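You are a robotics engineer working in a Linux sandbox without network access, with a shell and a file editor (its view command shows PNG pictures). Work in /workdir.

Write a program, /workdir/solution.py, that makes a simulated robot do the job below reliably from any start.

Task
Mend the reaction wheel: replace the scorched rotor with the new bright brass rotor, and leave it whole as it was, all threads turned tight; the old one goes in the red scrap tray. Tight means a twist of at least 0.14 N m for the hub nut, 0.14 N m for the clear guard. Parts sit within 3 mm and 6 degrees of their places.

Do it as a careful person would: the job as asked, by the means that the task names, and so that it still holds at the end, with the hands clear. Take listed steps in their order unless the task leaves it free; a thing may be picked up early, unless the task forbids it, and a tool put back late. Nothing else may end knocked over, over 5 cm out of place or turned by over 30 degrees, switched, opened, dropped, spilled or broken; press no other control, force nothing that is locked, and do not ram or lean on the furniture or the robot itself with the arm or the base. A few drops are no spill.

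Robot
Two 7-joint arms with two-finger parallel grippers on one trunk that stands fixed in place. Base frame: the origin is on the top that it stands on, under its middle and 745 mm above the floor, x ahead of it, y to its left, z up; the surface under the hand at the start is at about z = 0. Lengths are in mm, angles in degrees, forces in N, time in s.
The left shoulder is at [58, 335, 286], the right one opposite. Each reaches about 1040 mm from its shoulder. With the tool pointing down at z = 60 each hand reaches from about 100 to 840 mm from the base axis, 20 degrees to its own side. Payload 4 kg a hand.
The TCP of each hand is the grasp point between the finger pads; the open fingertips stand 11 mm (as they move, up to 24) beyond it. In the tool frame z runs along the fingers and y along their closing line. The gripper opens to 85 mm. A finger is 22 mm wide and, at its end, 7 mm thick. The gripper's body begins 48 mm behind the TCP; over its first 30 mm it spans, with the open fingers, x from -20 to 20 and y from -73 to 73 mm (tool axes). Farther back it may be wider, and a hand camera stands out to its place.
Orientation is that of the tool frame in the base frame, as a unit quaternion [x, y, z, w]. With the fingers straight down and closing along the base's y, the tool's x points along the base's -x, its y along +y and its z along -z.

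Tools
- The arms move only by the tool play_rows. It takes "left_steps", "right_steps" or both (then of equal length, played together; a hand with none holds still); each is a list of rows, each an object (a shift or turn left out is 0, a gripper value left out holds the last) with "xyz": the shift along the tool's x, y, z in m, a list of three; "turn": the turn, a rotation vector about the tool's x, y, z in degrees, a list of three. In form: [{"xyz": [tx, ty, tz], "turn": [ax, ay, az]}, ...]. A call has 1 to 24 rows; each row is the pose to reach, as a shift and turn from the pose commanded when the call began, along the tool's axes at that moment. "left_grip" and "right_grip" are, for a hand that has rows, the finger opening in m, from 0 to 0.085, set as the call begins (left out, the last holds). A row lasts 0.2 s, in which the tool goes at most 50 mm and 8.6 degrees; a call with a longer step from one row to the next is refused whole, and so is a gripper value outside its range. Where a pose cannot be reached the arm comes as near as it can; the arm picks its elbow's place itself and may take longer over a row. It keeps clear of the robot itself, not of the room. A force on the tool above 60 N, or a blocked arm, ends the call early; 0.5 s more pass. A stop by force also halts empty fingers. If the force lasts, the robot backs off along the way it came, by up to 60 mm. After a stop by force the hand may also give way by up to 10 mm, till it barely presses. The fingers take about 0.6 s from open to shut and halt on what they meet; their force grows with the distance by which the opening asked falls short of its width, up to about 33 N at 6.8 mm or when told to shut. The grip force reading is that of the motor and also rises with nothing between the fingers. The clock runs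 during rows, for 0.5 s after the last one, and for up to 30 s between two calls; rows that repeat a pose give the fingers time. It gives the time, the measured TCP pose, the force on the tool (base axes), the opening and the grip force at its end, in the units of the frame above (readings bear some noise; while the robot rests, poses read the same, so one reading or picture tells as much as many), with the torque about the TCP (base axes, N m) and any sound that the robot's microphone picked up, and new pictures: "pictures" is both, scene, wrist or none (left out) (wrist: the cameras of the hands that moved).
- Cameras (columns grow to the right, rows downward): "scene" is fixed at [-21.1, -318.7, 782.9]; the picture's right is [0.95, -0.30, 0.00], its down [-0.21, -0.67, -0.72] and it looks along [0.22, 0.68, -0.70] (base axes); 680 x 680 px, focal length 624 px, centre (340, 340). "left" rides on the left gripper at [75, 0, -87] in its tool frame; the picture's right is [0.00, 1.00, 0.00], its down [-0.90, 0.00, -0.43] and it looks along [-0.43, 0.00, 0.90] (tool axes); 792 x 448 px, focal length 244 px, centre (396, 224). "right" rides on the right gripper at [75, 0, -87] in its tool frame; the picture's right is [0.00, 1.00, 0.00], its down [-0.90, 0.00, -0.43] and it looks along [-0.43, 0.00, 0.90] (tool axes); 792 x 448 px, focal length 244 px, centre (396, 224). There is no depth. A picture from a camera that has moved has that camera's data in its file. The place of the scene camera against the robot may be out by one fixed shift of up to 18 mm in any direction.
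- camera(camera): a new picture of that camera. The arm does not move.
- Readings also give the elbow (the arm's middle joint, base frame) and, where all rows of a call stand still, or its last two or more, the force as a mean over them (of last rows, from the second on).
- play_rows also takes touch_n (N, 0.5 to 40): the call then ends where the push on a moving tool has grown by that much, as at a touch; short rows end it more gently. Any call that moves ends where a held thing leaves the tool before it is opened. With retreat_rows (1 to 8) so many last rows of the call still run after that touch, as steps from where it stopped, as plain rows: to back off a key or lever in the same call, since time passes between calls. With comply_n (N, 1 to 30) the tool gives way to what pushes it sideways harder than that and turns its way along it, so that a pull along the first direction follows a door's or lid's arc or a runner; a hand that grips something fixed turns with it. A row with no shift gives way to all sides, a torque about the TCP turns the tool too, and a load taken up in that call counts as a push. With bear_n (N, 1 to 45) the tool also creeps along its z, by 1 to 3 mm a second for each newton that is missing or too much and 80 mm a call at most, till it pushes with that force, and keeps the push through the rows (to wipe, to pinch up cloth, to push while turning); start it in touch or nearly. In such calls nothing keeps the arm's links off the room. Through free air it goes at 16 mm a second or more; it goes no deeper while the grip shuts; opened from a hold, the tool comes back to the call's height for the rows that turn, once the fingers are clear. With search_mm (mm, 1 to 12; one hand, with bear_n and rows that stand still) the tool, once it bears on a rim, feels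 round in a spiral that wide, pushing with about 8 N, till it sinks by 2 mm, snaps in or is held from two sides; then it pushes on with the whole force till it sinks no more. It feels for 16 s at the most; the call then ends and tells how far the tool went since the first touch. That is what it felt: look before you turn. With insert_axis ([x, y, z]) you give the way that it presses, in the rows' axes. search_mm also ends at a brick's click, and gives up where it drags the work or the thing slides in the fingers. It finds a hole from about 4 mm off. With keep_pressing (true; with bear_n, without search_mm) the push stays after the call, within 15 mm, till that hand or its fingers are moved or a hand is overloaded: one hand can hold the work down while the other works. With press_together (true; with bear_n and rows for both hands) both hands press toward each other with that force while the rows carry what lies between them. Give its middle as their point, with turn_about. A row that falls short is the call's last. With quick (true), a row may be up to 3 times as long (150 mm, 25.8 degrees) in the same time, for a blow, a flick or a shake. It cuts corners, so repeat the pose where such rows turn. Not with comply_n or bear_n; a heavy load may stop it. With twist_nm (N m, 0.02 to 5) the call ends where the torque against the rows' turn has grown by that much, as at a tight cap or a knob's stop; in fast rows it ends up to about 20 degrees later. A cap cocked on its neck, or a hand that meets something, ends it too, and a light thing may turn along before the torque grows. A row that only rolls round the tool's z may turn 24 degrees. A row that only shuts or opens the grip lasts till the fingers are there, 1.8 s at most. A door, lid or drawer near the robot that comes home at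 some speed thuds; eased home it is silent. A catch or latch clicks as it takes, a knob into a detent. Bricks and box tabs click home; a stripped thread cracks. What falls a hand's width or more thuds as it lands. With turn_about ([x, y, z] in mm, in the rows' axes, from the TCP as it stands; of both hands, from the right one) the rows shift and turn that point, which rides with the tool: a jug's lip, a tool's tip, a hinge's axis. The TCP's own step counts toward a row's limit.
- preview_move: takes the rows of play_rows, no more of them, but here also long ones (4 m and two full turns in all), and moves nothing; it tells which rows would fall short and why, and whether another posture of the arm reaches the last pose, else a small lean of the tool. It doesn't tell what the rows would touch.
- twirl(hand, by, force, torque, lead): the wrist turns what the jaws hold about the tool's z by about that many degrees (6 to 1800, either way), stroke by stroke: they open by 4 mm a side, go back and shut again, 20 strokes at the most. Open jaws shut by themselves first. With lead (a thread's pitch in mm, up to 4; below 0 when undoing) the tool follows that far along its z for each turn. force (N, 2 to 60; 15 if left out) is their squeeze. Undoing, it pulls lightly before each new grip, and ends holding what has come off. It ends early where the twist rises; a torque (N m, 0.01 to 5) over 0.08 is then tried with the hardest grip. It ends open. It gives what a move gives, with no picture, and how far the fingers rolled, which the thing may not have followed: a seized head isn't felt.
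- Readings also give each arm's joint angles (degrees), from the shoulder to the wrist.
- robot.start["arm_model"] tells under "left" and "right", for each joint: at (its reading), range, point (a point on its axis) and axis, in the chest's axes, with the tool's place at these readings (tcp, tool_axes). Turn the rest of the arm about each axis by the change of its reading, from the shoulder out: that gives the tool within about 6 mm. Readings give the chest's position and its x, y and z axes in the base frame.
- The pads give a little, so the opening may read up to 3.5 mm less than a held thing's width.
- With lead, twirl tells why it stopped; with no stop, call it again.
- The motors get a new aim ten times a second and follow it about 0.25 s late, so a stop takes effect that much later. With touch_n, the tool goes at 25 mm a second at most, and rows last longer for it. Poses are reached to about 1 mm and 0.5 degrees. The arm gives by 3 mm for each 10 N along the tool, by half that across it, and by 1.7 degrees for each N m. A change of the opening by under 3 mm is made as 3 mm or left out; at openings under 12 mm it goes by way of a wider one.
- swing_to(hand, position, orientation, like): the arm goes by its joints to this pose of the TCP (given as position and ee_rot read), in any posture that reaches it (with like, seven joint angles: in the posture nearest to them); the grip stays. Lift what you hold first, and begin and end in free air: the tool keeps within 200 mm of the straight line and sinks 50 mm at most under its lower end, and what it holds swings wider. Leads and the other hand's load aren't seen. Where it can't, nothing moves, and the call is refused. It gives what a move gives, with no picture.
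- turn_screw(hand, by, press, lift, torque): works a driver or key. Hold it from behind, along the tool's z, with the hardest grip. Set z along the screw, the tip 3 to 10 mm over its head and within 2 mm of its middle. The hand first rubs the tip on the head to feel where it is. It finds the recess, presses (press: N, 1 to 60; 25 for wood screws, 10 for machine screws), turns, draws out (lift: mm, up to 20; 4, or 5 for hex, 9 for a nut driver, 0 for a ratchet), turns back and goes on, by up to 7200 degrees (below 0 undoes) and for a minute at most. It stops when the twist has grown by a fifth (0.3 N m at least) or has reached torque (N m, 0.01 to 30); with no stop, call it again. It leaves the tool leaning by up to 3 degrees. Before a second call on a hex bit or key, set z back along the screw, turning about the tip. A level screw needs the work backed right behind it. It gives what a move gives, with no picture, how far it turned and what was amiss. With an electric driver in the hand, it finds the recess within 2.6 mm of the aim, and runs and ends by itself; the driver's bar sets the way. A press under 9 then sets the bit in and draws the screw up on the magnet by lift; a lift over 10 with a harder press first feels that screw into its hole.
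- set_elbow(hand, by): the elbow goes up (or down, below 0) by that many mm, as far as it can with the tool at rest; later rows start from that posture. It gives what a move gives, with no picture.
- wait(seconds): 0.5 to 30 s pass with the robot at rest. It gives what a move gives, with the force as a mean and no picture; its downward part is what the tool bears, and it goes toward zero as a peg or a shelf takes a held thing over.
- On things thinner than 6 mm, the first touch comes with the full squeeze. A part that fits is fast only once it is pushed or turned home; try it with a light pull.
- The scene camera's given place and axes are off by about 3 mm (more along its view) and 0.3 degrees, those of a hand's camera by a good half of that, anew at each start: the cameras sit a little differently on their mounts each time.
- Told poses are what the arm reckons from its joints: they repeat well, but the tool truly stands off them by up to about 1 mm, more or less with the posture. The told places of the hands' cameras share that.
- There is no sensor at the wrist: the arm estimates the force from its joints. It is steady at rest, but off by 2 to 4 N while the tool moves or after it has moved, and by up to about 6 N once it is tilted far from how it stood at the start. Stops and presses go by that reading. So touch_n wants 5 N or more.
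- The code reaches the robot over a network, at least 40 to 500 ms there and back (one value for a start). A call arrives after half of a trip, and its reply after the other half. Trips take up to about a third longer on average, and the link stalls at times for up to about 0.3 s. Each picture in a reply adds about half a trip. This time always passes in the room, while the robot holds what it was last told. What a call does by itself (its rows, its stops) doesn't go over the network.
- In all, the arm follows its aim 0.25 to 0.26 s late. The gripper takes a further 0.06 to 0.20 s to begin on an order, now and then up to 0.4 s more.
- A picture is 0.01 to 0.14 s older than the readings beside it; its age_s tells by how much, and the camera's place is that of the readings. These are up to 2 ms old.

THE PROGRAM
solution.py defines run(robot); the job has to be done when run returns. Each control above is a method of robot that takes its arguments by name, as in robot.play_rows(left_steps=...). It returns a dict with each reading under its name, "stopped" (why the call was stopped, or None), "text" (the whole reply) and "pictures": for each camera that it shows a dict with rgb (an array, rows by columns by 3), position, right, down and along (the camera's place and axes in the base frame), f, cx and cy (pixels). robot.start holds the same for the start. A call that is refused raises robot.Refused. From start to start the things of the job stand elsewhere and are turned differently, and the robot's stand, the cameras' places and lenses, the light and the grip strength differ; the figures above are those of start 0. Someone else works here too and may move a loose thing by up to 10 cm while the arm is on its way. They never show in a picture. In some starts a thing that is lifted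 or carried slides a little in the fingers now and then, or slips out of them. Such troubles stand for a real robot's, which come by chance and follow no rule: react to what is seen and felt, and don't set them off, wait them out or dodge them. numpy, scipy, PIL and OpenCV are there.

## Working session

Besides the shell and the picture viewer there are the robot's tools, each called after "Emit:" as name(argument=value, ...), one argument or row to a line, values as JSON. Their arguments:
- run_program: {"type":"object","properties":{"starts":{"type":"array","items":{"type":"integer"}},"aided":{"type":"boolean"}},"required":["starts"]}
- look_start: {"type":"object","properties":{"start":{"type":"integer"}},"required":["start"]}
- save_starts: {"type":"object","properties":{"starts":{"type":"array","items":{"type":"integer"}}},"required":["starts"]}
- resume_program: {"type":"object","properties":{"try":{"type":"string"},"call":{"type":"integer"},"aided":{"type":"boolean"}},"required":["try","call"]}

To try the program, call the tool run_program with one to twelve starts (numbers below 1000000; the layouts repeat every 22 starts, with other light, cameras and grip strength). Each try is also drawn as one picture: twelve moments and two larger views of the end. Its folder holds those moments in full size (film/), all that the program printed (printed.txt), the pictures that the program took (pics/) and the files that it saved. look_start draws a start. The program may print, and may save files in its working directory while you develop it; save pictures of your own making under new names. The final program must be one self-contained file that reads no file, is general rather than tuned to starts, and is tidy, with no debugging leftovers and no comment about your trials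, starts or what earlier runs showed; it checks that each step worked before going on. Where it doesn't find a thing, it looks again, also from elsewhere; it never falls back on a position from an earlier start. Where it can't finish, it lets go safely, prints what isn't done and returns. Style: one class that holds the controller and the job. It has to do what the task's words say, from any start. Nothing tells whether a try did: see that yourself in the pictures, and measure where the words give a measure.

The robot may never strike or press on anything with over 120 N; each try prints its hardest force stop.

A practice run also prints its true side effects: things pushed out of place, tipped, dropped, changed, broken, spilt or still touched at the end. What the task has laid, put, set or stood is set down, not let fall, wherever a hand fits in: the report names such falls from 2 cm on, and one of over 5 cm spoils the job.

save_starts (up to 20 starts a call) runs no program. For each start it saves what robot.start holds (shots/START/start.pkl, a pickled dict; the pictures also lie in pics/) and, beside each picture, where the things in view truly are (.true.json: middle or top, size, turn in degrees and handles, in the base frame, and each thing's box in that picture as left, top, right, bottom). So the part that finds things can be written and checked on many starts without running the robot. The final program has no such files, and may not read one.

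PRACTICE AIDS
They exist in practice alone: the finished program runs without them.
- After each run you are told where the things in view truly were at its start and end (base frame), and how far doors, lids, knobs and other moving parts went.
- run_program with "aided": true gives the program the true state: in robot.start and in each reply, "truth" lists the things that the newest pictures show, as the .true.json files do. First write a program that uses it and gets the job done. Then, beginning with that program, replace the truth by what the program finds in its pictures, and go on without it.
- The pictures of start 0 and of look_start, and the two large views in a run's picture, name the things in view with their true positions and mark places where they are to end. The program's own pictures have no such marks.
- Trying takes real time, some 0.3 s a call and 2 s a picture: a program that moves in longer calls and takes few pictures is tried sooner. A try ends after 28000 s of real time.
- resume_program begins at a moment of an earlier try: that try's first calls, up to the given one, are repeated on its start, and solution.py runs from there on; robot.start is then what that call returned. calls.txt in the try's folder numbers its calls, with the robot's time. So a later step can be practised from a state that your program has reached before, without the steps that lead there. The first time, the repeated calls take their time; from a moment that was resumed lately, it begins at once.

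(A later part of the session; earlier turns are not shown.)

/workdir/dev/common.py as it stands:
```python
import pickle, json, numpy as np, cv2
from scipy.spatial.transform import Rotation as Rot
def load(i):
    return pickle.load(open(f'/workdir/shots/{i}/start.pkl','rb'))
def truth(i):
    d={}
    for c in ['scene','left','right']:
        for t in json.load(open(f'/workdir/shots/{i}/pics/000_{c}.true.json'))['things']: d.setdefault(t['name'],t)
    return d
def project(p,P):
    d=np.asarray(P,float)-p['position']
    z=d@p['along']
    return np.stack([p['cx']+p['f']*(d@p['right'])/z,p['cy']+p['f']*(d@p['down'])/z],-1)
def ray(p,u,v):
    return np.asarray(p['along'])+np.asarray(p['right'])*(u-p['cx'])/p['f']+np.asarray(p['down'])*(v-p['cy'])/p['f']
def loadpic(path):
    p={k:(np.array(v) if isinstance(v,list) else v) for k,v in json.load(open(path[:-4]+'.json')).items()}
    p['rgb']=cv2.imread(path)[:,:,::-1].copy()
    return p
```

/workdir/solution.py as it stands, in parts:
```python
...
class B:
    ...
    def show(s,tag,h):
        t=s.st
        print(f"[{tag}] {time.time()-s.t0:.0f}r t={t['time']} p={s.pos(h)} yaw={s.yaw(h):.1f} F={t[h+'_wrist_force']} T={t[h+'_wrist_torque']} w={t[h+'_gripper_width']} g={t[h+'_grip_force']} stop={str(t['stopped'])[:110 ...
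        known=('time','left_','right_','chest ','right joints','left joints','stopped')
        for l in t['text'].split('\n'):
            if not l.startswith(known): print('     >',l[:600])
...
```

```bash
cd /workdir
cat > dev/p_0head.py <<'EOF'
"""Mend the reaction wheel: swap the scorched rotor for the brass one and close the wheel up again.

Lengths are in mm and angles in degrees, in the robot's base frame.
"""
from collections import namedtuple

import cv2
import numpy as np
from scipy.optimize import least_squares
from scipy.spatial.transform import Rotation

# width: where it is gripped; tip: height of the fingertips over its foot; seat: its foot on the wheel;
# pitch and thread: pitch and length of its thread, if it has one.
Part = namedtuple("Part", "radius height width tip seat pitch thread")
PARTS = {
    "guard": Part(45, 86, 34, 71.5, 12, 1.5, 5),
    "nut": Part(12, 12, 23, 1.5, 59, 1.25, 8),
    "disc": Part(18, 13, 22, 4.0, 46, 0, 0),
    "scorched rotor": Part(28, 16, 56, 1.8, 30, 0, 0),
    "brass rotor": Part(28, 16, 56, 1.8, 30, 0, 0),
}
PLATE_TOP, SHAFT_TOP, TRAY_FLOOR = 12, 68, 4
SCREW_RADIUS, SCREW_TOP = 70.71, 13.4
LEAFLET_HALF, LEAFLET_RUN, LEAFLET_RISE, LEAFLET_FOOT = 210, 134, 265, 193

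HANDS = ("left", "right")
UPPER_ARM, FOREARM, HAND = 420.8, 314.4, 309.5
NEAREST, FARTHEST = 256, 726
HIGH = 400

# A pose: the TCP, the heading of the hand's camera side, and the lean of the tool about its closing line.
Pose = namedtuple("Pose", "at heading lean")


class Trouble(Exception):
    """A step did not work out."""


class Dropped(Trouble):
    """The held part left the fingers."""


def wrap(angle, period=360):
    return (angle + period / 2) % period - period / 2


def unit(angle):
    return np.stack([np.cos(np.radians(angle)), np.sin(np.radians(angle))], -1)


def bearing(vector):
    vector = np.asarray(vector)
    return np.degrees(np.arctan2(vector[..., 1], vector[..., 0]))


def local(points, place):
    """The x and y of points in the frame of a place (x, y, turn)."""
    shift = points[..., :2] - place[:2]
    return shift @ unit(place[2]), shift @ unit(place[2] + 90)


class Mender:
    """The controller of both arms, the vision and the job."""

    def __init__(self, robot):
        self.robot = robot
        self.now = robot.start
        chest = np.array(self.now["chest position"], float)
        self.shoulder = {hand: chest + [*self.now["arm_model"][hand]["point"][0][:2], 0] for hand in HANDS}
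        self.aim = {hand: self.measured(hand) for hand in HANDS}
        self.pose = {hand: Pose(at, float(bearing(turn.apply([1, 0, 0]))), 0) for hand, (at, turn) in self.aim.items()}
        self.mount = {hand: np.zeros(6) for hand in HANDS}
        self.hand = None
        self.held = None
        self.wheel = self.tray = self.leaflet = None
        self.stack = ["scorched rotor", "disc", "nut", "guard"]
        self.loose = {}
        self.views = []

EOF
cat > dev/p_1motion.py <<'EOF'
    # ---------------------------------------------------------------- readings and rows

    def reading(self, name):
        return self.now[f"{self.hand}_{name}"]

    def measured(self, hand):
        return np.array(self.now[f"{hand}_position"], float), Rotation.from_quat(self.now[f"{hand}_ee_rot"])

    def rows(self, places, turns):
        """The rows that lead from the commanded pose through these tool poses."""
        at, turn = self.aim[self.hand]
        shifts = turn.inv().apply(places - at) / 1000
        rolls = (turn.inv() * turns).as_rotvec(degrees=True)
        return [{"xyz": shift.tolist(), "turn": roll.tolist()} for shift, roll in zip(shifts, rolls)]

    def play(self, places, turns, opening=None, free=True, **limits):
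        """Play tool poses, one a row, and keep track of the commanded pose. Returns why it stopped, or None."""
        hand, first = self.hand, 0
        while first < len(places):
            count = int(np.ceil((len(places) - first) / np.ceil((len(places) - first) / 24)))
            swept = np.degrees((self.aim[hand][1].inv() * turns[first:first + count]).magnitude())
            count = max(1, int(np.argmax(np.append(swept, 180) > 170)))
            last = first + count - 1
            order = {f"{hand}_steps": self.rows(places[first:last + 1], turns[first:last + 1]), **limits}
            if opening is not None:
                order[f"{hand}_grip"] = opening / 1000
            length = np.linalg.norm(places[last] - self.aim[hand][0])
            self.now = self.robot.play_rows(**order)
            at, turn = self.measured(hand)
            stop = self.now["stopped"] or ("out of reach" if "out of reach" in self.now["text"] else None)
            if stop:
                self.aim[hand] = at, turn
            else:
                gain = min(0.3 + length / 400, 0.9) if free else 0
                error = (turns[last].inv() * turn).as_rotvec()
                self.aim[hand] = (places[last] + gain * (at - places[last]),
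                                  turns[last] * Rotation.from_rotvec(error * min(gain, 0.4)))
            if self.held and opening is None and self.reading("gripper_width") < PARTS[self.held].width - 6:
                self.resync()
                raise Dropped(f"the {self.held} left the fingers")
            if stop:
                self.resync()
                return stop
            first = last + 1
        return None

    def resync(self):
        """Take the measured place and heading as the hand's pose, after a move that ended early."""
        at, turn = self.measured(self.hand)
        self.pose[self.hand] = Pose(at, float(bearing(turn.apply([0, 1, 0])) + 90), self.pose[self.hand].lean)

    def grip(self, opening):
        """Set the opening with the hand at rest, and return the width that is read."""
        at, turn = self.aim[self.hand]
        self.play(np.array([at, at]), Rotation.concatenate([turn, turn]), opening=opening, free=False)
        return self.reading("gripper_width")

    # ---------------------------------------------------------------- the arm's shape and the room

    @staticmethod
    def fingertip(opening):
        """How far the fingertips stand beyond the TCP."""
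        return np.interp(opening, [0, 28, 42, 56, 70, 85], [24.2, 23.8, 22.3, 19.8, 16, 11])

    def polar(self, hand, pose):
        """A pose as bearing and distance from the arm's foot, height, roll of the wrist, and lean."""
        shift = pose.at[:2] - self.shoulder[hand][:2]
        side = np.sign(self.shoulder[hand][1])
        azimuth = wrap(bearing(shift) + 20 * side * 0)
        return np.array([azimuth, np.hypot(*shift), pose.at[2], wrap(pose.heading - azimuth), pose.lean])

    def tool_poses(self, hand, polar):
        """Tool places and turns for polar poses, and the tilt that was added to bring the wrist in reach."""
        azimuth, radius, height, roll, lean = np.atleast_2d(polar).T
        places = np.c_[self.shoulder[hand][:2] + radius[:, None] * unit(azimuth), height]
        upright = Rotation.from_euler("ZXY", np.c_[azimuth + roll, np.full_like(roll, 180), lean], degrees=True)
        across = np.c_[unit(azimuth + 90), np.zeros_like(roll)]
        tilt = np.zeros_like(roll)
        for _ in range(8):
            turns = Rotation.from_rotvec(across * tilt[:, None], degrees=True) * upright
            span = np.linalg.norm(places - HAND * turns.apply([0, 0, 1]) - self.shoulder[hand], axis=1)
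            tilt = np.clip(tilt + (np.clip(span, NEAREST, FARTHEST) - span) / 5.4, -35, 35)
        return places, turns, tilt

    def elbows(self, hand, wrists):
        """Where the elbow stands, at its highest, for these wrist places."""
        line = wrists - self.shoulder[hand]
        span = np.linalg.norm(line, axis=1, keepdims=True)
        line = line / span
        up = [0, 0, 1] - line * line[:, 2:]
        along = (span ** 2 + UPPER_ARM ** 2 - FOREARM ** 2) / (2 * span)
        rise = np.sqrt(np.maximum(UPPER_ARM ** 2 - along ** 2, 0))
        return self.shoulder[hand] + along * line + rise * up / np.linalg.norm(up, axis=1, keepdims=True)

    def hand_balls(self, opening):
        """Balls (x, y, z, radius) in the tool frame that cover the hand."""
        tip, half = self.fingertip(opening), opening / 2
        balls = [(0, 0, -75, 34), (0, 0, -105, 40), (-40, 0, -100, 24), (84, 0, -97, 23), (55, 0, -112, 14)]
        balls += [(0, 0, z, 41) for z in (-140, -180, -220, -260)] + [(0, 0, -HAND, 54)]
        for side in (-1, 1):
            balls += [(0, side * (half - 1), tip - 11, 11), (0, side * (half + 2), tip - 28, 13),
                      (0, side * (half + 10), tip - 60, 21), (0, side * (44 + half / 5), -90, 21),
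                      (58, side * 24, -145, 26)]
        return np.array(balls, float)

    def rest_pose(self, hand):
        """Where an idle hand waits: high up, out on its own side."""
        side = np.sign(self.shoulder[hand][1])
        return Pose(np.array([self.shoulder[hand][0], self.shoulder[hand][1] + 380 * side, HIGH]), 90 * side, 0)

    @staticmethod
    def outside(*overshoots):
        """The distance to a solid, from how far a point lies beyond each of its pairs of faces."""
        overshoots = np.array(np.broadcast_arrays(*overshoots))
        return np.linalg.norm(np.maximum(overshoots, 0), axis=0) + np.minimum(overshoots.max(0), 0)

    @staticmethod
    def off_line(points, one, other):
        line = np.subtract(other, one)
        share = np.clip((points - one) @ line / (line @ line), 0, 1)
        return np.linalg.norm(points - one - share[..., None] * line, axis=-1)

    def off_robot(self, hand, points):
        """The distance from points to the mast and to the other arm at rest."""
        x, y, z = np.moveaxis(points, -1, 0)
        other = HANDS[hand == "left"]
        shoulder = self.shoulder[other]
        elbow = self.elbows(other, self.rest_pose(other).at[None] + [0, 0, HAND])[0]
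        return np.min([
            self.outside(np.hypot(x, y) - 51, z - 50),
            self.outside(np.hypot(x, y) - 42, z - 90),
            self.outside(abs(x + 25) - 98, abs(y) - 29, abs(z - 99) - 10),
            self.outside(np.hypot(x + 85, y) - 37, abs(z - 108) - 19),
            self.off_line(points, (-3, 0, 100), (-200, 0, 900)) - 22,
            self.off_line(points, shoulder * [1, 1, 0], shoulder) - 49,
            self.off_line(points, shoulder - [0, 0, 25], elbow) - 62], axis=0)

    def off_things(self, points, skip=()):
        """The distance from points to the things on the table, but for those to skip."""
        z = points[..., 2]
        gaps = [np.full(z.shape, 999.0)]
        if self.leaflet is not None:
            x, y = local(points, self.leaflet)
            face = (z * LEAFLET_RUN - y * LEAFLET_RISE) / np.hypot(LEAFLET_RUN, LEAFLET_RISE)
            gaps.append(self.outside(abs(x) - LEAFLET_HALF, np.maximum(face, y - LEAFLET_FOOT), z - LEAFLET_RISE) - 12)
        if self.tray is not None and "tray" not in skip:
            x, y = local(points, self.tray)
            gaps.append(self.outside(abs(self.outside(abs(x) - 63, abs(y) - 48)) - 3, z - 30))
        if self.wheel is not None and "wheel" not in skip:
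            x, y = local(points, self.wheel)
            gaps.append(self.outside(abs(x) - 60, abs(y) - 60, z - PLATE_TOP - 2))
            solids = [(41, 22), (22, 30), (5, SHAFT_TOP)]
            solids += [(PARTS[name].radius, PARTS[name].seat + PARTS[name].height) for name in self.stack]
            gaps += [self.outside(np.hypot(x, y) - radius, z - top) for radius, top in solids]
        for name, foot in self.loose.items():
            if name not in skip and name != self.held:
                out = np.linalg.norm(points[..., :2] - foot[:2], axis=-1)
                gaps.append(self.outside(out - PARTS[name].radius, z - foot[2] - PARTS[name].height))
        return np.min(gaps, axis=0)

    def clearance(self, hand, polar, opening, load=None, skip=()):
        """For each polar pose: the least gap around the arm and its load, and the tilt that the pose needs."""
        places, turns, tilt = self.tool_poses(hand, polar)
        balls = self.hand_balls(opening)
        if load:
            part = PARTS[load]
            foot = self.fingertip(part.width) + part.tip
            balls = np.r_[balls, [(*(part.radius - 6) * unit(a), foot - 6, 6) for a in range(0, 360, 30)],
                          [(0, 0, foot - 6, 6)]]
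        points = places[:, None] + np.einsum("nij,kj->nki", turns.as_matrix(), balls[:, :3])
        shoulder = self.shoulder[hand]
        own = self.off_line(points, shoulder * [1, 1, 0], shoulder) - 60
        gaps = np.min([self.off_robot(hand, points), self.off_things(points, skip), own], axis=0) - balls[:, 3]
        wrists = places - HAND * turns.apply([0, 0, 1])
        elbows = self.elbows(hand, wrists)
        share = np.linspace(0, 0.8, 5)[:, None]
        links = np.concatenate([elbows[:, None] + share * (end - elbows)[:, None] for end in (wrists, shoulder)], 1)
        link_gaps = np.minimum(self.off_robot(hand, links), self.off_things(links)) - 48
        return np.minimum(gaps.min(1), link_gaps.min(1)), tilt

    # ---------------------------------------------------------------- moves

    def timed(self, way, step, roll_step=8.0, ease=True):
        """Tool poses along a polar way, one a row, of at most step mm each and gentle at both ends."""
        fine = np.concatenate([np.linspace(one, other, 30) for one, other in zip(way, way[1:])])
        places, turns, _ = self.tool_poses(self.hand, fine)
        cost = np.maximum(np.linalg.norm(np.diff(places, axis=0), axis=1) / step,
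                          np.degrees((turns[:-1].inv() * turns[1:]).magnitude()) / roll_step)
        clock = np.r_[0, np.cumsum(cost + 1e-9)]
        ramp = [0.3, 0.65] if ease and clock[-1] > 2.5 else []
        beats = np.array(ramp + [1] * max(1, int(np.ceil(clock[-1] - 2 * sum(ramp)))) + ramp[::-1])
        times = np.cumsum(beats) / beats.sum() * clock[-1]
        return self.tool_poses(self.hand, np.array([np.interp(times, clock, column) for column in fine.T]).T)[:2]

    def reachable(self, way):
        """Whether the robot itself finds this polar way in reach."""
        places, turns = self.timed(way, 60, 25, ease=False)
        keep = np.unique(np.linspace(0, len(places) - 1, min(len(places), 24)).round().astype(int))
        at, turn = self.aim[self.hand]
        swept = np.degrees((turn.inv() * turns[keep]).magnitude())
        keep = keep[:max(1, int(np.argmax(np.append(swept, 180) > 170)))]
        try:
            reply = self.robot.preview_move(**{f"{self.hand}_steps": self.rows(places[keep], turns[keep])})
        except self.robot.Refused:
            return True
        return "fall short" not in reply["text"]

    def routes(self, goal):
        """The polar ways from the hand's pose to a goal that keep clear of everything, the best first."""
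        start, end = self.polar(self.hand, self.pose[self.hand]), self.polar(self.hand, goal)
        floor = max(start[2], end[2])
        ways = [[start, end]]
        for top in [floor] + [z for z in (floor + 40, floor + 90, 310, HIGH) if z > floor + 20]:
            rise, fall = (np.r_[pose[:2], top, pose[3:]] for pose in (start, end))
            ways.append([start, rise, fall, end])
            for bulge in (0, -90, 90, -200):
                for first, second in ((0.25, 0.75), (0.02, 0.5), (0.5, 0.98)):
                    out, back = rise + first * (fall - rise), rise + second * (fall - rise)
                    out[3], back[3] = rise[3], fall[3]
                    for via in (out, back):
                        via[1] = np.clip(via[1] + bulge, 200, 700)
                    ways.append([start, rise, out, back, fall, end])
        opening = max(self.reading("gripper_width"), 20)
        ranked = []
        for way in ways:
            fine = np.concatenate([np.linspace(one, other, 120 // (len(way) - 1)) for one, other in zip(way, way[1:])])
            gaps, tilt = self.clearance(self.hand, fine, opening, self.held)
            if gaps.min() < min(3, gaps[0] - 1, gaps[-1] - 1) or abs(tilt).max() > 30:
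                continue
            places = self.tool_poses(self.hand, fine)[0]
            steps = np.linalg.norm(np.diff(places, axis=0), axis=1) + 0.6 * abs(np.diff(fine[:, 3]))
            ranked.append((steps @ (1 + np.clip(25 - gaps[1:], 0, 25) ** 2 / 40 + abs(tilt[1:]) / 15), len(ranked), way))
        return [way for _, _, way in sorted(ranked)]

    def travel(self, goal, then=None, opening=None):
        """Go to a pose by a clear route, from which the pose "then" must be in reach too."""
        onward = [] if then is None else [self.polar(self.hand, then)]
        for attempt in range(3):
            for way in self.routes(goal)[:4]:
                if self.reachable(way + onward):
                    stop = self.play(*self.timed(way, 24 if self.held else 45), opening=opening)
                    if stop is None:
                        self.pose[self.hand] = goal
                        return
                    break
            if attempt < 2:
                self.raise_elbow()
        raise Trouble("there is no clear way to " + str(np.round(goal.at)))

    def raise_elbow(self):
        try:
            self.now = self.robot.set_elbow(hand=self.hand, by=250)
        except self.robot.Refused:
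            pass

    def shift(self, goal, step=20, roll_step=8.0, **options):
        """Go straight to a pose near by. Returns why the move stopped, or None."""
        way = [self.polar(self.hand, self.pose[self.hand]), self.polar(self.hand, goal)]
        stop = self.play(*self.timed(way, step, roll_step, ease=step > 5), **options)
        if stop is None:
            self.pose[self.hand] = goal
        return stop

    def settle(self, goal, step=20, **options):
        """Go straight to a pose near by, and try again till the hand stands within half a millimetre of it."""
        for _ in range(3):
            stop = self.shift(goal, step, **options)
            if stop or np.linalg.norm((self.measured(self.hand)[0] - goal.at) * [1, 1, 0.5]) < 0.6:
                break
        return stop

    def raised(self, by, pose=None):
        pose = pose or self.pose[self.hand]
        return pose._replace(at=pose.at + [0, 0, by])

    def use(self, hand):
        """Make this the working hand; the other one goes to rest first."""
        if self.hand not in (None, hand):
            self.rest()
        self.hand = hand

    def rest(self):
        if np.linalg.norm(self.pose[self.hand].at - self.rest_pose(self.hand).at) > 5:
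            self.travel(self.rest_pose(self.hand))
            self.raise_elbow()

    # ---------------------------------------------------------------- where and how to take a part

    def grasp_pose(self, name, foot, heading, lean=0):
        """The pose in which the hand holds a part whose foot is at this place."""
        part = PARTS[name]
        sine, cosine = np.sin(np.radians(lean)), np.cos(np.radians(lean))
        back = self.fingertip(part.width)
        return Pose(np.array([*foot[:2] - (back - 6) * sine * unit(heading),
                              foot[2] + part.tip + 11 * abs(sine) + back * cosine]), heading, lean)

    def grasps(self, hand, name, foot, leans=(0, 10, -10, 20, -20, 30, -30), skip=(), spare=14):
        """The clear ways for a hand to hold a part at this place, as (cost, pose), the best first."""
        azimuth = bearing(foot[:2] - self.shoulder[hand][:2])
        poses = [self.grasp_pose(name, foot, azimuth + roll, lean) for lean in leans for roll in range(-150, 151, 10)]
        low = np.array([self.polar(hand, pose) for pose in poses])
        found = [self.clearance(hand, low + [0, 0, rise, 0, 0], PARTS[name].width + spare, skip=(name, *skip))
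                 for rise in (0, 30, 60)]
        gaps, tilt = np.min([gap for gap, _ in found], axis=0), found[0][1]
        costs = np.clip(20 - gaps, 0, 20) + abs(low[:, 4]) + abs(low[:, 3]) / 30
        return [(costs[k], poses[k]) for k in np.argsort(costs) if gaps[k] > 2 and abs(tilt[k]) < 0.2]

    def stroke_range(self, hand):
        """The headings between which a hand can turn over the wheel, at every height of the work."""
        rolls = np.arange(-140, 141, 5)
        azimuth = bearing(self.wheel[:2] - self.shoulder[hand][:2])
        gaps = np.full(len(rolls), 999.0)
        for name, rise in (("guard", 0), ("guard", 10), ("nut", 0), ("disc", 0)):
            foot = np.array([*self.wheel[:2], PARTS[name].seat + rise])
            polar = [self.polar(hand, self.grasp_pose(name, foot, azimuth + roll)) for roll in rolls]
            gap, tilt = self.clearance(hand, np.array(polar), PARTS[name].width + 14, skip=("wheel",))
            gaps = np.minimum(gaps, np.where(abs(tilt) < 0.2, gap, -1))
        spans = [(size * 5 + min(gaps[k:k + size + 1].min(), 15) * 2 - abs(rolls[k] + size * 2.5) / 4, k, size)
                 for size in (30, 24, 18, 12) for k in range(len(rolls) - size) if gaps[k:k + size + 1].min() > 4]
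        if not spans:
            return None
        _, k, size = max(spans)
        return azimuth + rolls[k], azimuth + rolls[k + size]

EOF
cat > dev/build.sh <<'EOF'
cd /workdir; cat dev/p_*.py $1 > solution.py; python3 -m py_compile solution.py && rm -rf __pycache__ && wc -l solution.py
EOF
cat > dev/t7.py <<'EOF'
from common import *
import glob,time
src=''.join(open(f).read() for f in sorted(glob.glob('/workdir/dev/p_*.py')))
exec(src)
class R: pass
def make(i):
    r=R();r.start=load(i);m=Mender(r);t=truth(i)
    m.wheel=np.array([*t['wheel motor base']['centre'][:2],t['wheel motor base']['yaw']])
    m.tray=np.array([*t['scrap']['top'][:2],t['scrap']['yaw']])
    m.loose['brass rotor']=np.array([*t['bright brass rotor']['centre'][:2],0])
    if 'leaflet' in t:
        l=t['leaflet'];m.leaflet=np.array([*(l['centre'][:2]-96*unit(l['yaw']+90)),l['yaw']])
    return m
if __name__=='__main__':
  m=make(0)
  p,t,_=m.tool_poses('right',np.array([30,400,100,20,20.]));print(t.as_matrix().round(2), m.grasp_pose('nut',np.zeros(3),50,20))
  for i in range(22):
    m=make(i);o=[];t0=time.time()
    for h in HANDS:
        s=m.stroke_range(h);az=bearing(m.wheel[:2]-m.shoulder[h][:2])
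        f=lambda g:'-' if not g else '%.0f/l%d'%(g[0][0],g[0][1].lean)
        o.append('%s: stroke %s rotor %s brass %s tray %s'%(h[0],'-' if s is None else (np.array(s)-az).round(),f(m.grasps(h,'brass rotor',np.r_[m.wheel[:2],30],(0,),('wheel',))),f(m.grasps(h,'brass rotor',m.loose['brass rotor'])),f(m.grasps(h,'scorched rotor',np.r_[m.tray[:2],4],spare=8))))
    print(i,' | '.join(o),round(time.time()-t0,2))
EOF
cd dev; python3 t7.py
```

```text
[[[ 0.6   0.77  0.22]
  [ 0.72 -0.64  0.26]
  [ 0.34  0.   -0.94]]] Pose(at=array([-3.92896763, -4.68236129, 27.69402685]), heading=50, lean=20)
0 l: stroke - rotor - brass 0/l0 tray 37/l-30 | r: stroke [-105.   45.] rotor 6/l0 brass 0/l0 tray 8/l0 0.12
1 l: stroke [-75.  75.] rotor - brass 31/l-30 tray 4/l0 | r: stroke [-75.  75.] rotor 0/l0 brass 3/l0 tray 47/l30 0.12
2 l: stroke [-140.  -50.] rotor 2/l0 brass 1/l0 tray - | r: stroke - rotor - brass 20/l-20 tray 15/l-10 0.12
3 l: stroke - rotor - brass 32/l-30 tray 5/l0 | r: stroke [-75.  75.] rotor 0/l0 brass 2/l0 tray - 0.12
4 l: stroke - rotor - brass 21/l-20 tray 27/l-20 | r: stroke [-75.  75.] rotor 0/l0 brass 0/l0 tray 4/l0 0.12
5 l: stroke [-75.  75.] rotor 0/l0 brass 32/l-30 tray 16/l-10 | r: stroke [-75.  75.] rotor 0/l0 brass 4/l0 tray 5/l0 0.12
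6 l: stroke - rotor - brass 21/l-20 tray 5/l0 | r: stroke [-135.   15.] rotor 0/l0 brass 1/l0 tray 16/l10 0.12
7 l: stroke [-75.  75.] rotor - brass 31/l-30 tray 5/l0 | r: stroke [-75.  75.] rotor 0/l0 brass 12/l-10 tray 28/l20 0.11
8 l: stroke - rotor - brass 30/l-30 tray 5/l0 | r: stroke [-75.  75.] rotor 0/l0 brass 14/l-10 tray - 0.12
9 l: stroke [-75.  75.] rotor 1/l0 brass 0/l0 tray 5/l0 | r: stroke [-75.  75.] rotor 1/l0 brass 0/l0 tray 28/l-20 0.12
10 l: stroke - rotor - brass 0/l0 tray - | r: stroke [-75.  75.] rotor 0/l0 brass 20/l-20 tray 17/l-10 0.11
11 l: stroke - rotor - brass 20/l-20 tray 5/l0 | r: stroke [-75.  75.] rotor 0/l0 brass 0/l0 tray 28/l20 0.12
12 l: stroke - rotor - brass 21/l-20 tray 6/l0 | r: stroke [-75.  75.] rotor 0/l0 brass 2/l0 tray - 0.12
13 l: stroke [-75.  75.] rotor 0/l0 brass 0/l0 tray 6/l0 | r: stroke - rotor - brass 10/l-10 tray 26/l-20 0.12
14 l: stroke [-75.  75.] rotor 0/l0 brass 22/l-20 tray 5/l0 | r: stroke [-75.  75.] rotor 0/l0 brass 0/l0 tray - 0.12
15 l: stroke [-75.  75.] rotor 0/l0 brass 31/l-30 tray 30/l-20 | r: stroke [-75.  75.] rotor 0/l0 brass 2/l0 tray 17/l10 0.12
16 l: stroke [-75.  75.] rotor 0/l0 brass 20/l-20 tray 5/l0 | r: stroke - rotor - brass 0/l0 tray - 0.12
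17 l: stroke [-75.  75.] rotor 0/l0 brass 31/l20 tray 29/l-20 | r: stroke [-75.  75.] rotor 0/l0 brass 30/l20 tray 5/l0 0.12
18 l: stroke - rotor - brass 30/l-30 tray 6/l0 | r: stroke [-75.  75.] rotor 0/l0 brass 14/l-10 tray 27/l20 0.12
19 l: stroke - rotor - brass 0/l0 tray 5/l0 | r: stroke [-75.  75.] rotor 0/l0 brass 0/l0 tray 45/l30 0.12
20 l: stroke - rotor - brass 21/l-20 tray 25/l-10 | r: stroke [-140.   10.] rotor 0/l0 brass 0/l0 tray 16/l10 0.12
21 l: stroke - rotor - brass 20/l-20 tray 5/l0 | r: stroke [-75.  75.] rotor 0/l0 brass 0/l0 tray - 0.12
```

```bash
cd /workdir && ls -la . dev runs && cat dev/p_0head.py
```

```text
.:
total 44
drwxr-xr-x  8 agent agent 4096 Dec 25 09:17 .
drwxr-xr-x 22 root  root  4096 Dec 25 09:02 ..
drwxr-xr-x  2 agent agent 4096 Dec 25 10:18 dev
drwxr-xr-x  2 agent agent 4096 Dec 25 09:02 pics
drwxr-xr-x 11 agent agent 4096 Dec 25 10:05 runs
drwxr-xr-x 24 agent agent 4096 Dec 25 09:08 shots
-rw-r--r--  1 agent agent 6025 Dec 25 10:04 solution.py
drwxr-xr-x  3 agent agent 4096 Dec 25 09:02 start0
drwxr-xr-x  2 agent agent 4096 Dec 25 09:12 tmp

dev:
total 80
drwxr-xr-x 2 agent agent  4096 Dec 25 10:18 .
drwxr-xr-x 8 agent agent  4096 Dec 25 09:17 ..
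-rw-r--r-- 1 agent agent  4513 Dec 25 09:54 base0.py
-rw-r--r-- 1 agent agent   123 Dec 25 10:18 build.sh
-rw-r--r-- 1 agent agent   846 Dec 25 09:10 common.py
-rw-r--r-- 1 agent agent   206 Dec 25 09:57 log.sh
-rw-r--r-- 1 agent agent  2687 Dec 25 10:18 p_0head.py
-rw-r--r-- 1 agent agent 18227 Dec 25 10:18 p_1motion.py
-rw-r--r-- 1 agent agent   983 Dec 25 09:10 t1.py
-rw-r--r-- 1 agent agent  1136 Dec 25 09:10 t2.py
-rw-r--r-- 1 agent agent   815 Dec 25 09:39 t3.py
-rw-r--r-- 1 agent agent  1631 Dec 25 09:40 t4.py
-rw-r--r-- 1 agent agent  1336 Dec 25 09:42 t5.py
-rw-r--r-- 1 agent agent  1820 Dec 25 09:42 t6.py
-rw-r--r-- 1 agent agent  1293 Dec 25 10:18 t7.py

runs:
total 44
drwxr-xr-x 11 agent agent 4096 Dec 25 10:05 .
drwxr-xr-x  8 agent agent 4096 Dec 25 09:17 ..
drwxr-xr-x  4 agent agent 4096 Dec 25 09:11 003_start5
drwxr-xr-x  4 agent agent 4096 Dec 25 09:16 004_start5
drwxr-xr-x  4 agent agent 4096 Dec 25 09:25 005_start5
drwxr-xr-x  4 agent agent 4096 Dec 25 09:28 006_start5
drwxr-xr-x  4 agent agent 4096 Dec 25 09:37 007_start5
drwxr-xr-x  4 agent agent 4096 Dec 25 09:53 008_start5
drwxr-xr-x  4 agent agent 4096 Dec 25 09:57 009_start5
drwxr-xr-x  4 agent agent 4096 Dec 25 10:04 010_start5
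drwxr-xr-x  4 agent agent 4096 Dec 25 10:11 011_start5
"""Mend the reaction wheel: swap the scorched rotor for the brass one and close the wheel up again.

Lengths are in mm and angles in degrees, in the robot's base frame.
"""
from collections import namedtuple

import cv2
import numpy as np
from scipy.optimize import least_squares
from scipy.spatial.transform import Rotation

# width: where it is gripped; tip: height of the fingertips over its foot; seat: its foot on the wheel;
# pitch and thread: pitch and length of its thread, if it has one.
Part = namedtuple("Part", "radius height width tip seat pitch thread")
PARTS = {
    "guard": Part(45, 86, 34, 71.5, 12, 1.5, 5),
    "nut": Part(12, 12, 23, 1.5, 59, 1.25, 8),
    "disc": Part(18, 13, 22, 4.0, 46, 0, 0),
    "scorched rotor": Part(28, 16, 56, 1.8, 30, 0, 0),
    "brass rotor": Part(28, 16, 56, 1.8, 30, 0, 0),
}
PLATE_TOP, SHAFT_TOP, TRAY_FLOOR = 12, 68, 4
SCREW_RADIUS, SCREW_TOP = 70.71, 13.4
LEAFLET_HALF, LEAFLET_RUN, LEAFLET_RISE, LEAFLET_FOOT = 210, 134, 265, 193

HANDS = ("left", "right")
UPPER_ARM, FOREARM, HAND = 420.8, 314.4, 309.5
NEAREST, FARTHEST = 256, 726
HIGH = 400

# A pose: the TCP, the heading of the hand's camera side, and the lean of the tool about its closing line.
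Pose = namedtuple("Pose", "at heading lean")


class Trouble(Exception):
    """A step did not work out."""


class Dropped(Trouble):
    """The held part left the fingers."""


def wrap(angle, period=360):
    return (angle + period / 2) % period - period / 2


def unit(angle):
    return np.stack([np.cos(np.radians(angle)), np.sin(np.radians(angle))], -1)


def bearing(vector):
    vector = np.asarray(vector)
    return np.degrees(np.arctan2(vector[..., 1], vector[..., 0]))


def local(points, place):
    """The x and y of points in the frame of a place (x, y, turn)."""
    shift = points[..., :2] - place[:2]
    return shift @ unit(place[2]), shift @ unit(place[2] + 90)


class Mender:
    """The controller of both arms, the vision and the job."""

    def __init__(self, robot):
        self.robot = robot
        self.now = robot.start
        chest = np.array(self.now["chest position"], float)
        self.shoulder = {hand: chest + [*self.now["arm_model"][hand]["point"][0][:2], 0] for hand in HANDS}
        self.aim = {hand: self.measured(hand) for hand in HANDS}
        self.pose = {hand: Pose(at, float(bearing(turn.apply([1, 0, 0]))), 0) for hand, (at, turn) in self.aim.items()}
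        self.mount = {hand: np.zeros(6) for hand in HANDS}
        self.hand = None
        self.held = None
        self.wheel = self.tray = self.leaflet = None
        self.stack = ["scorched rotor", "disc", "nut", "guard"]
        self.loose = {}
        self.views = []
```

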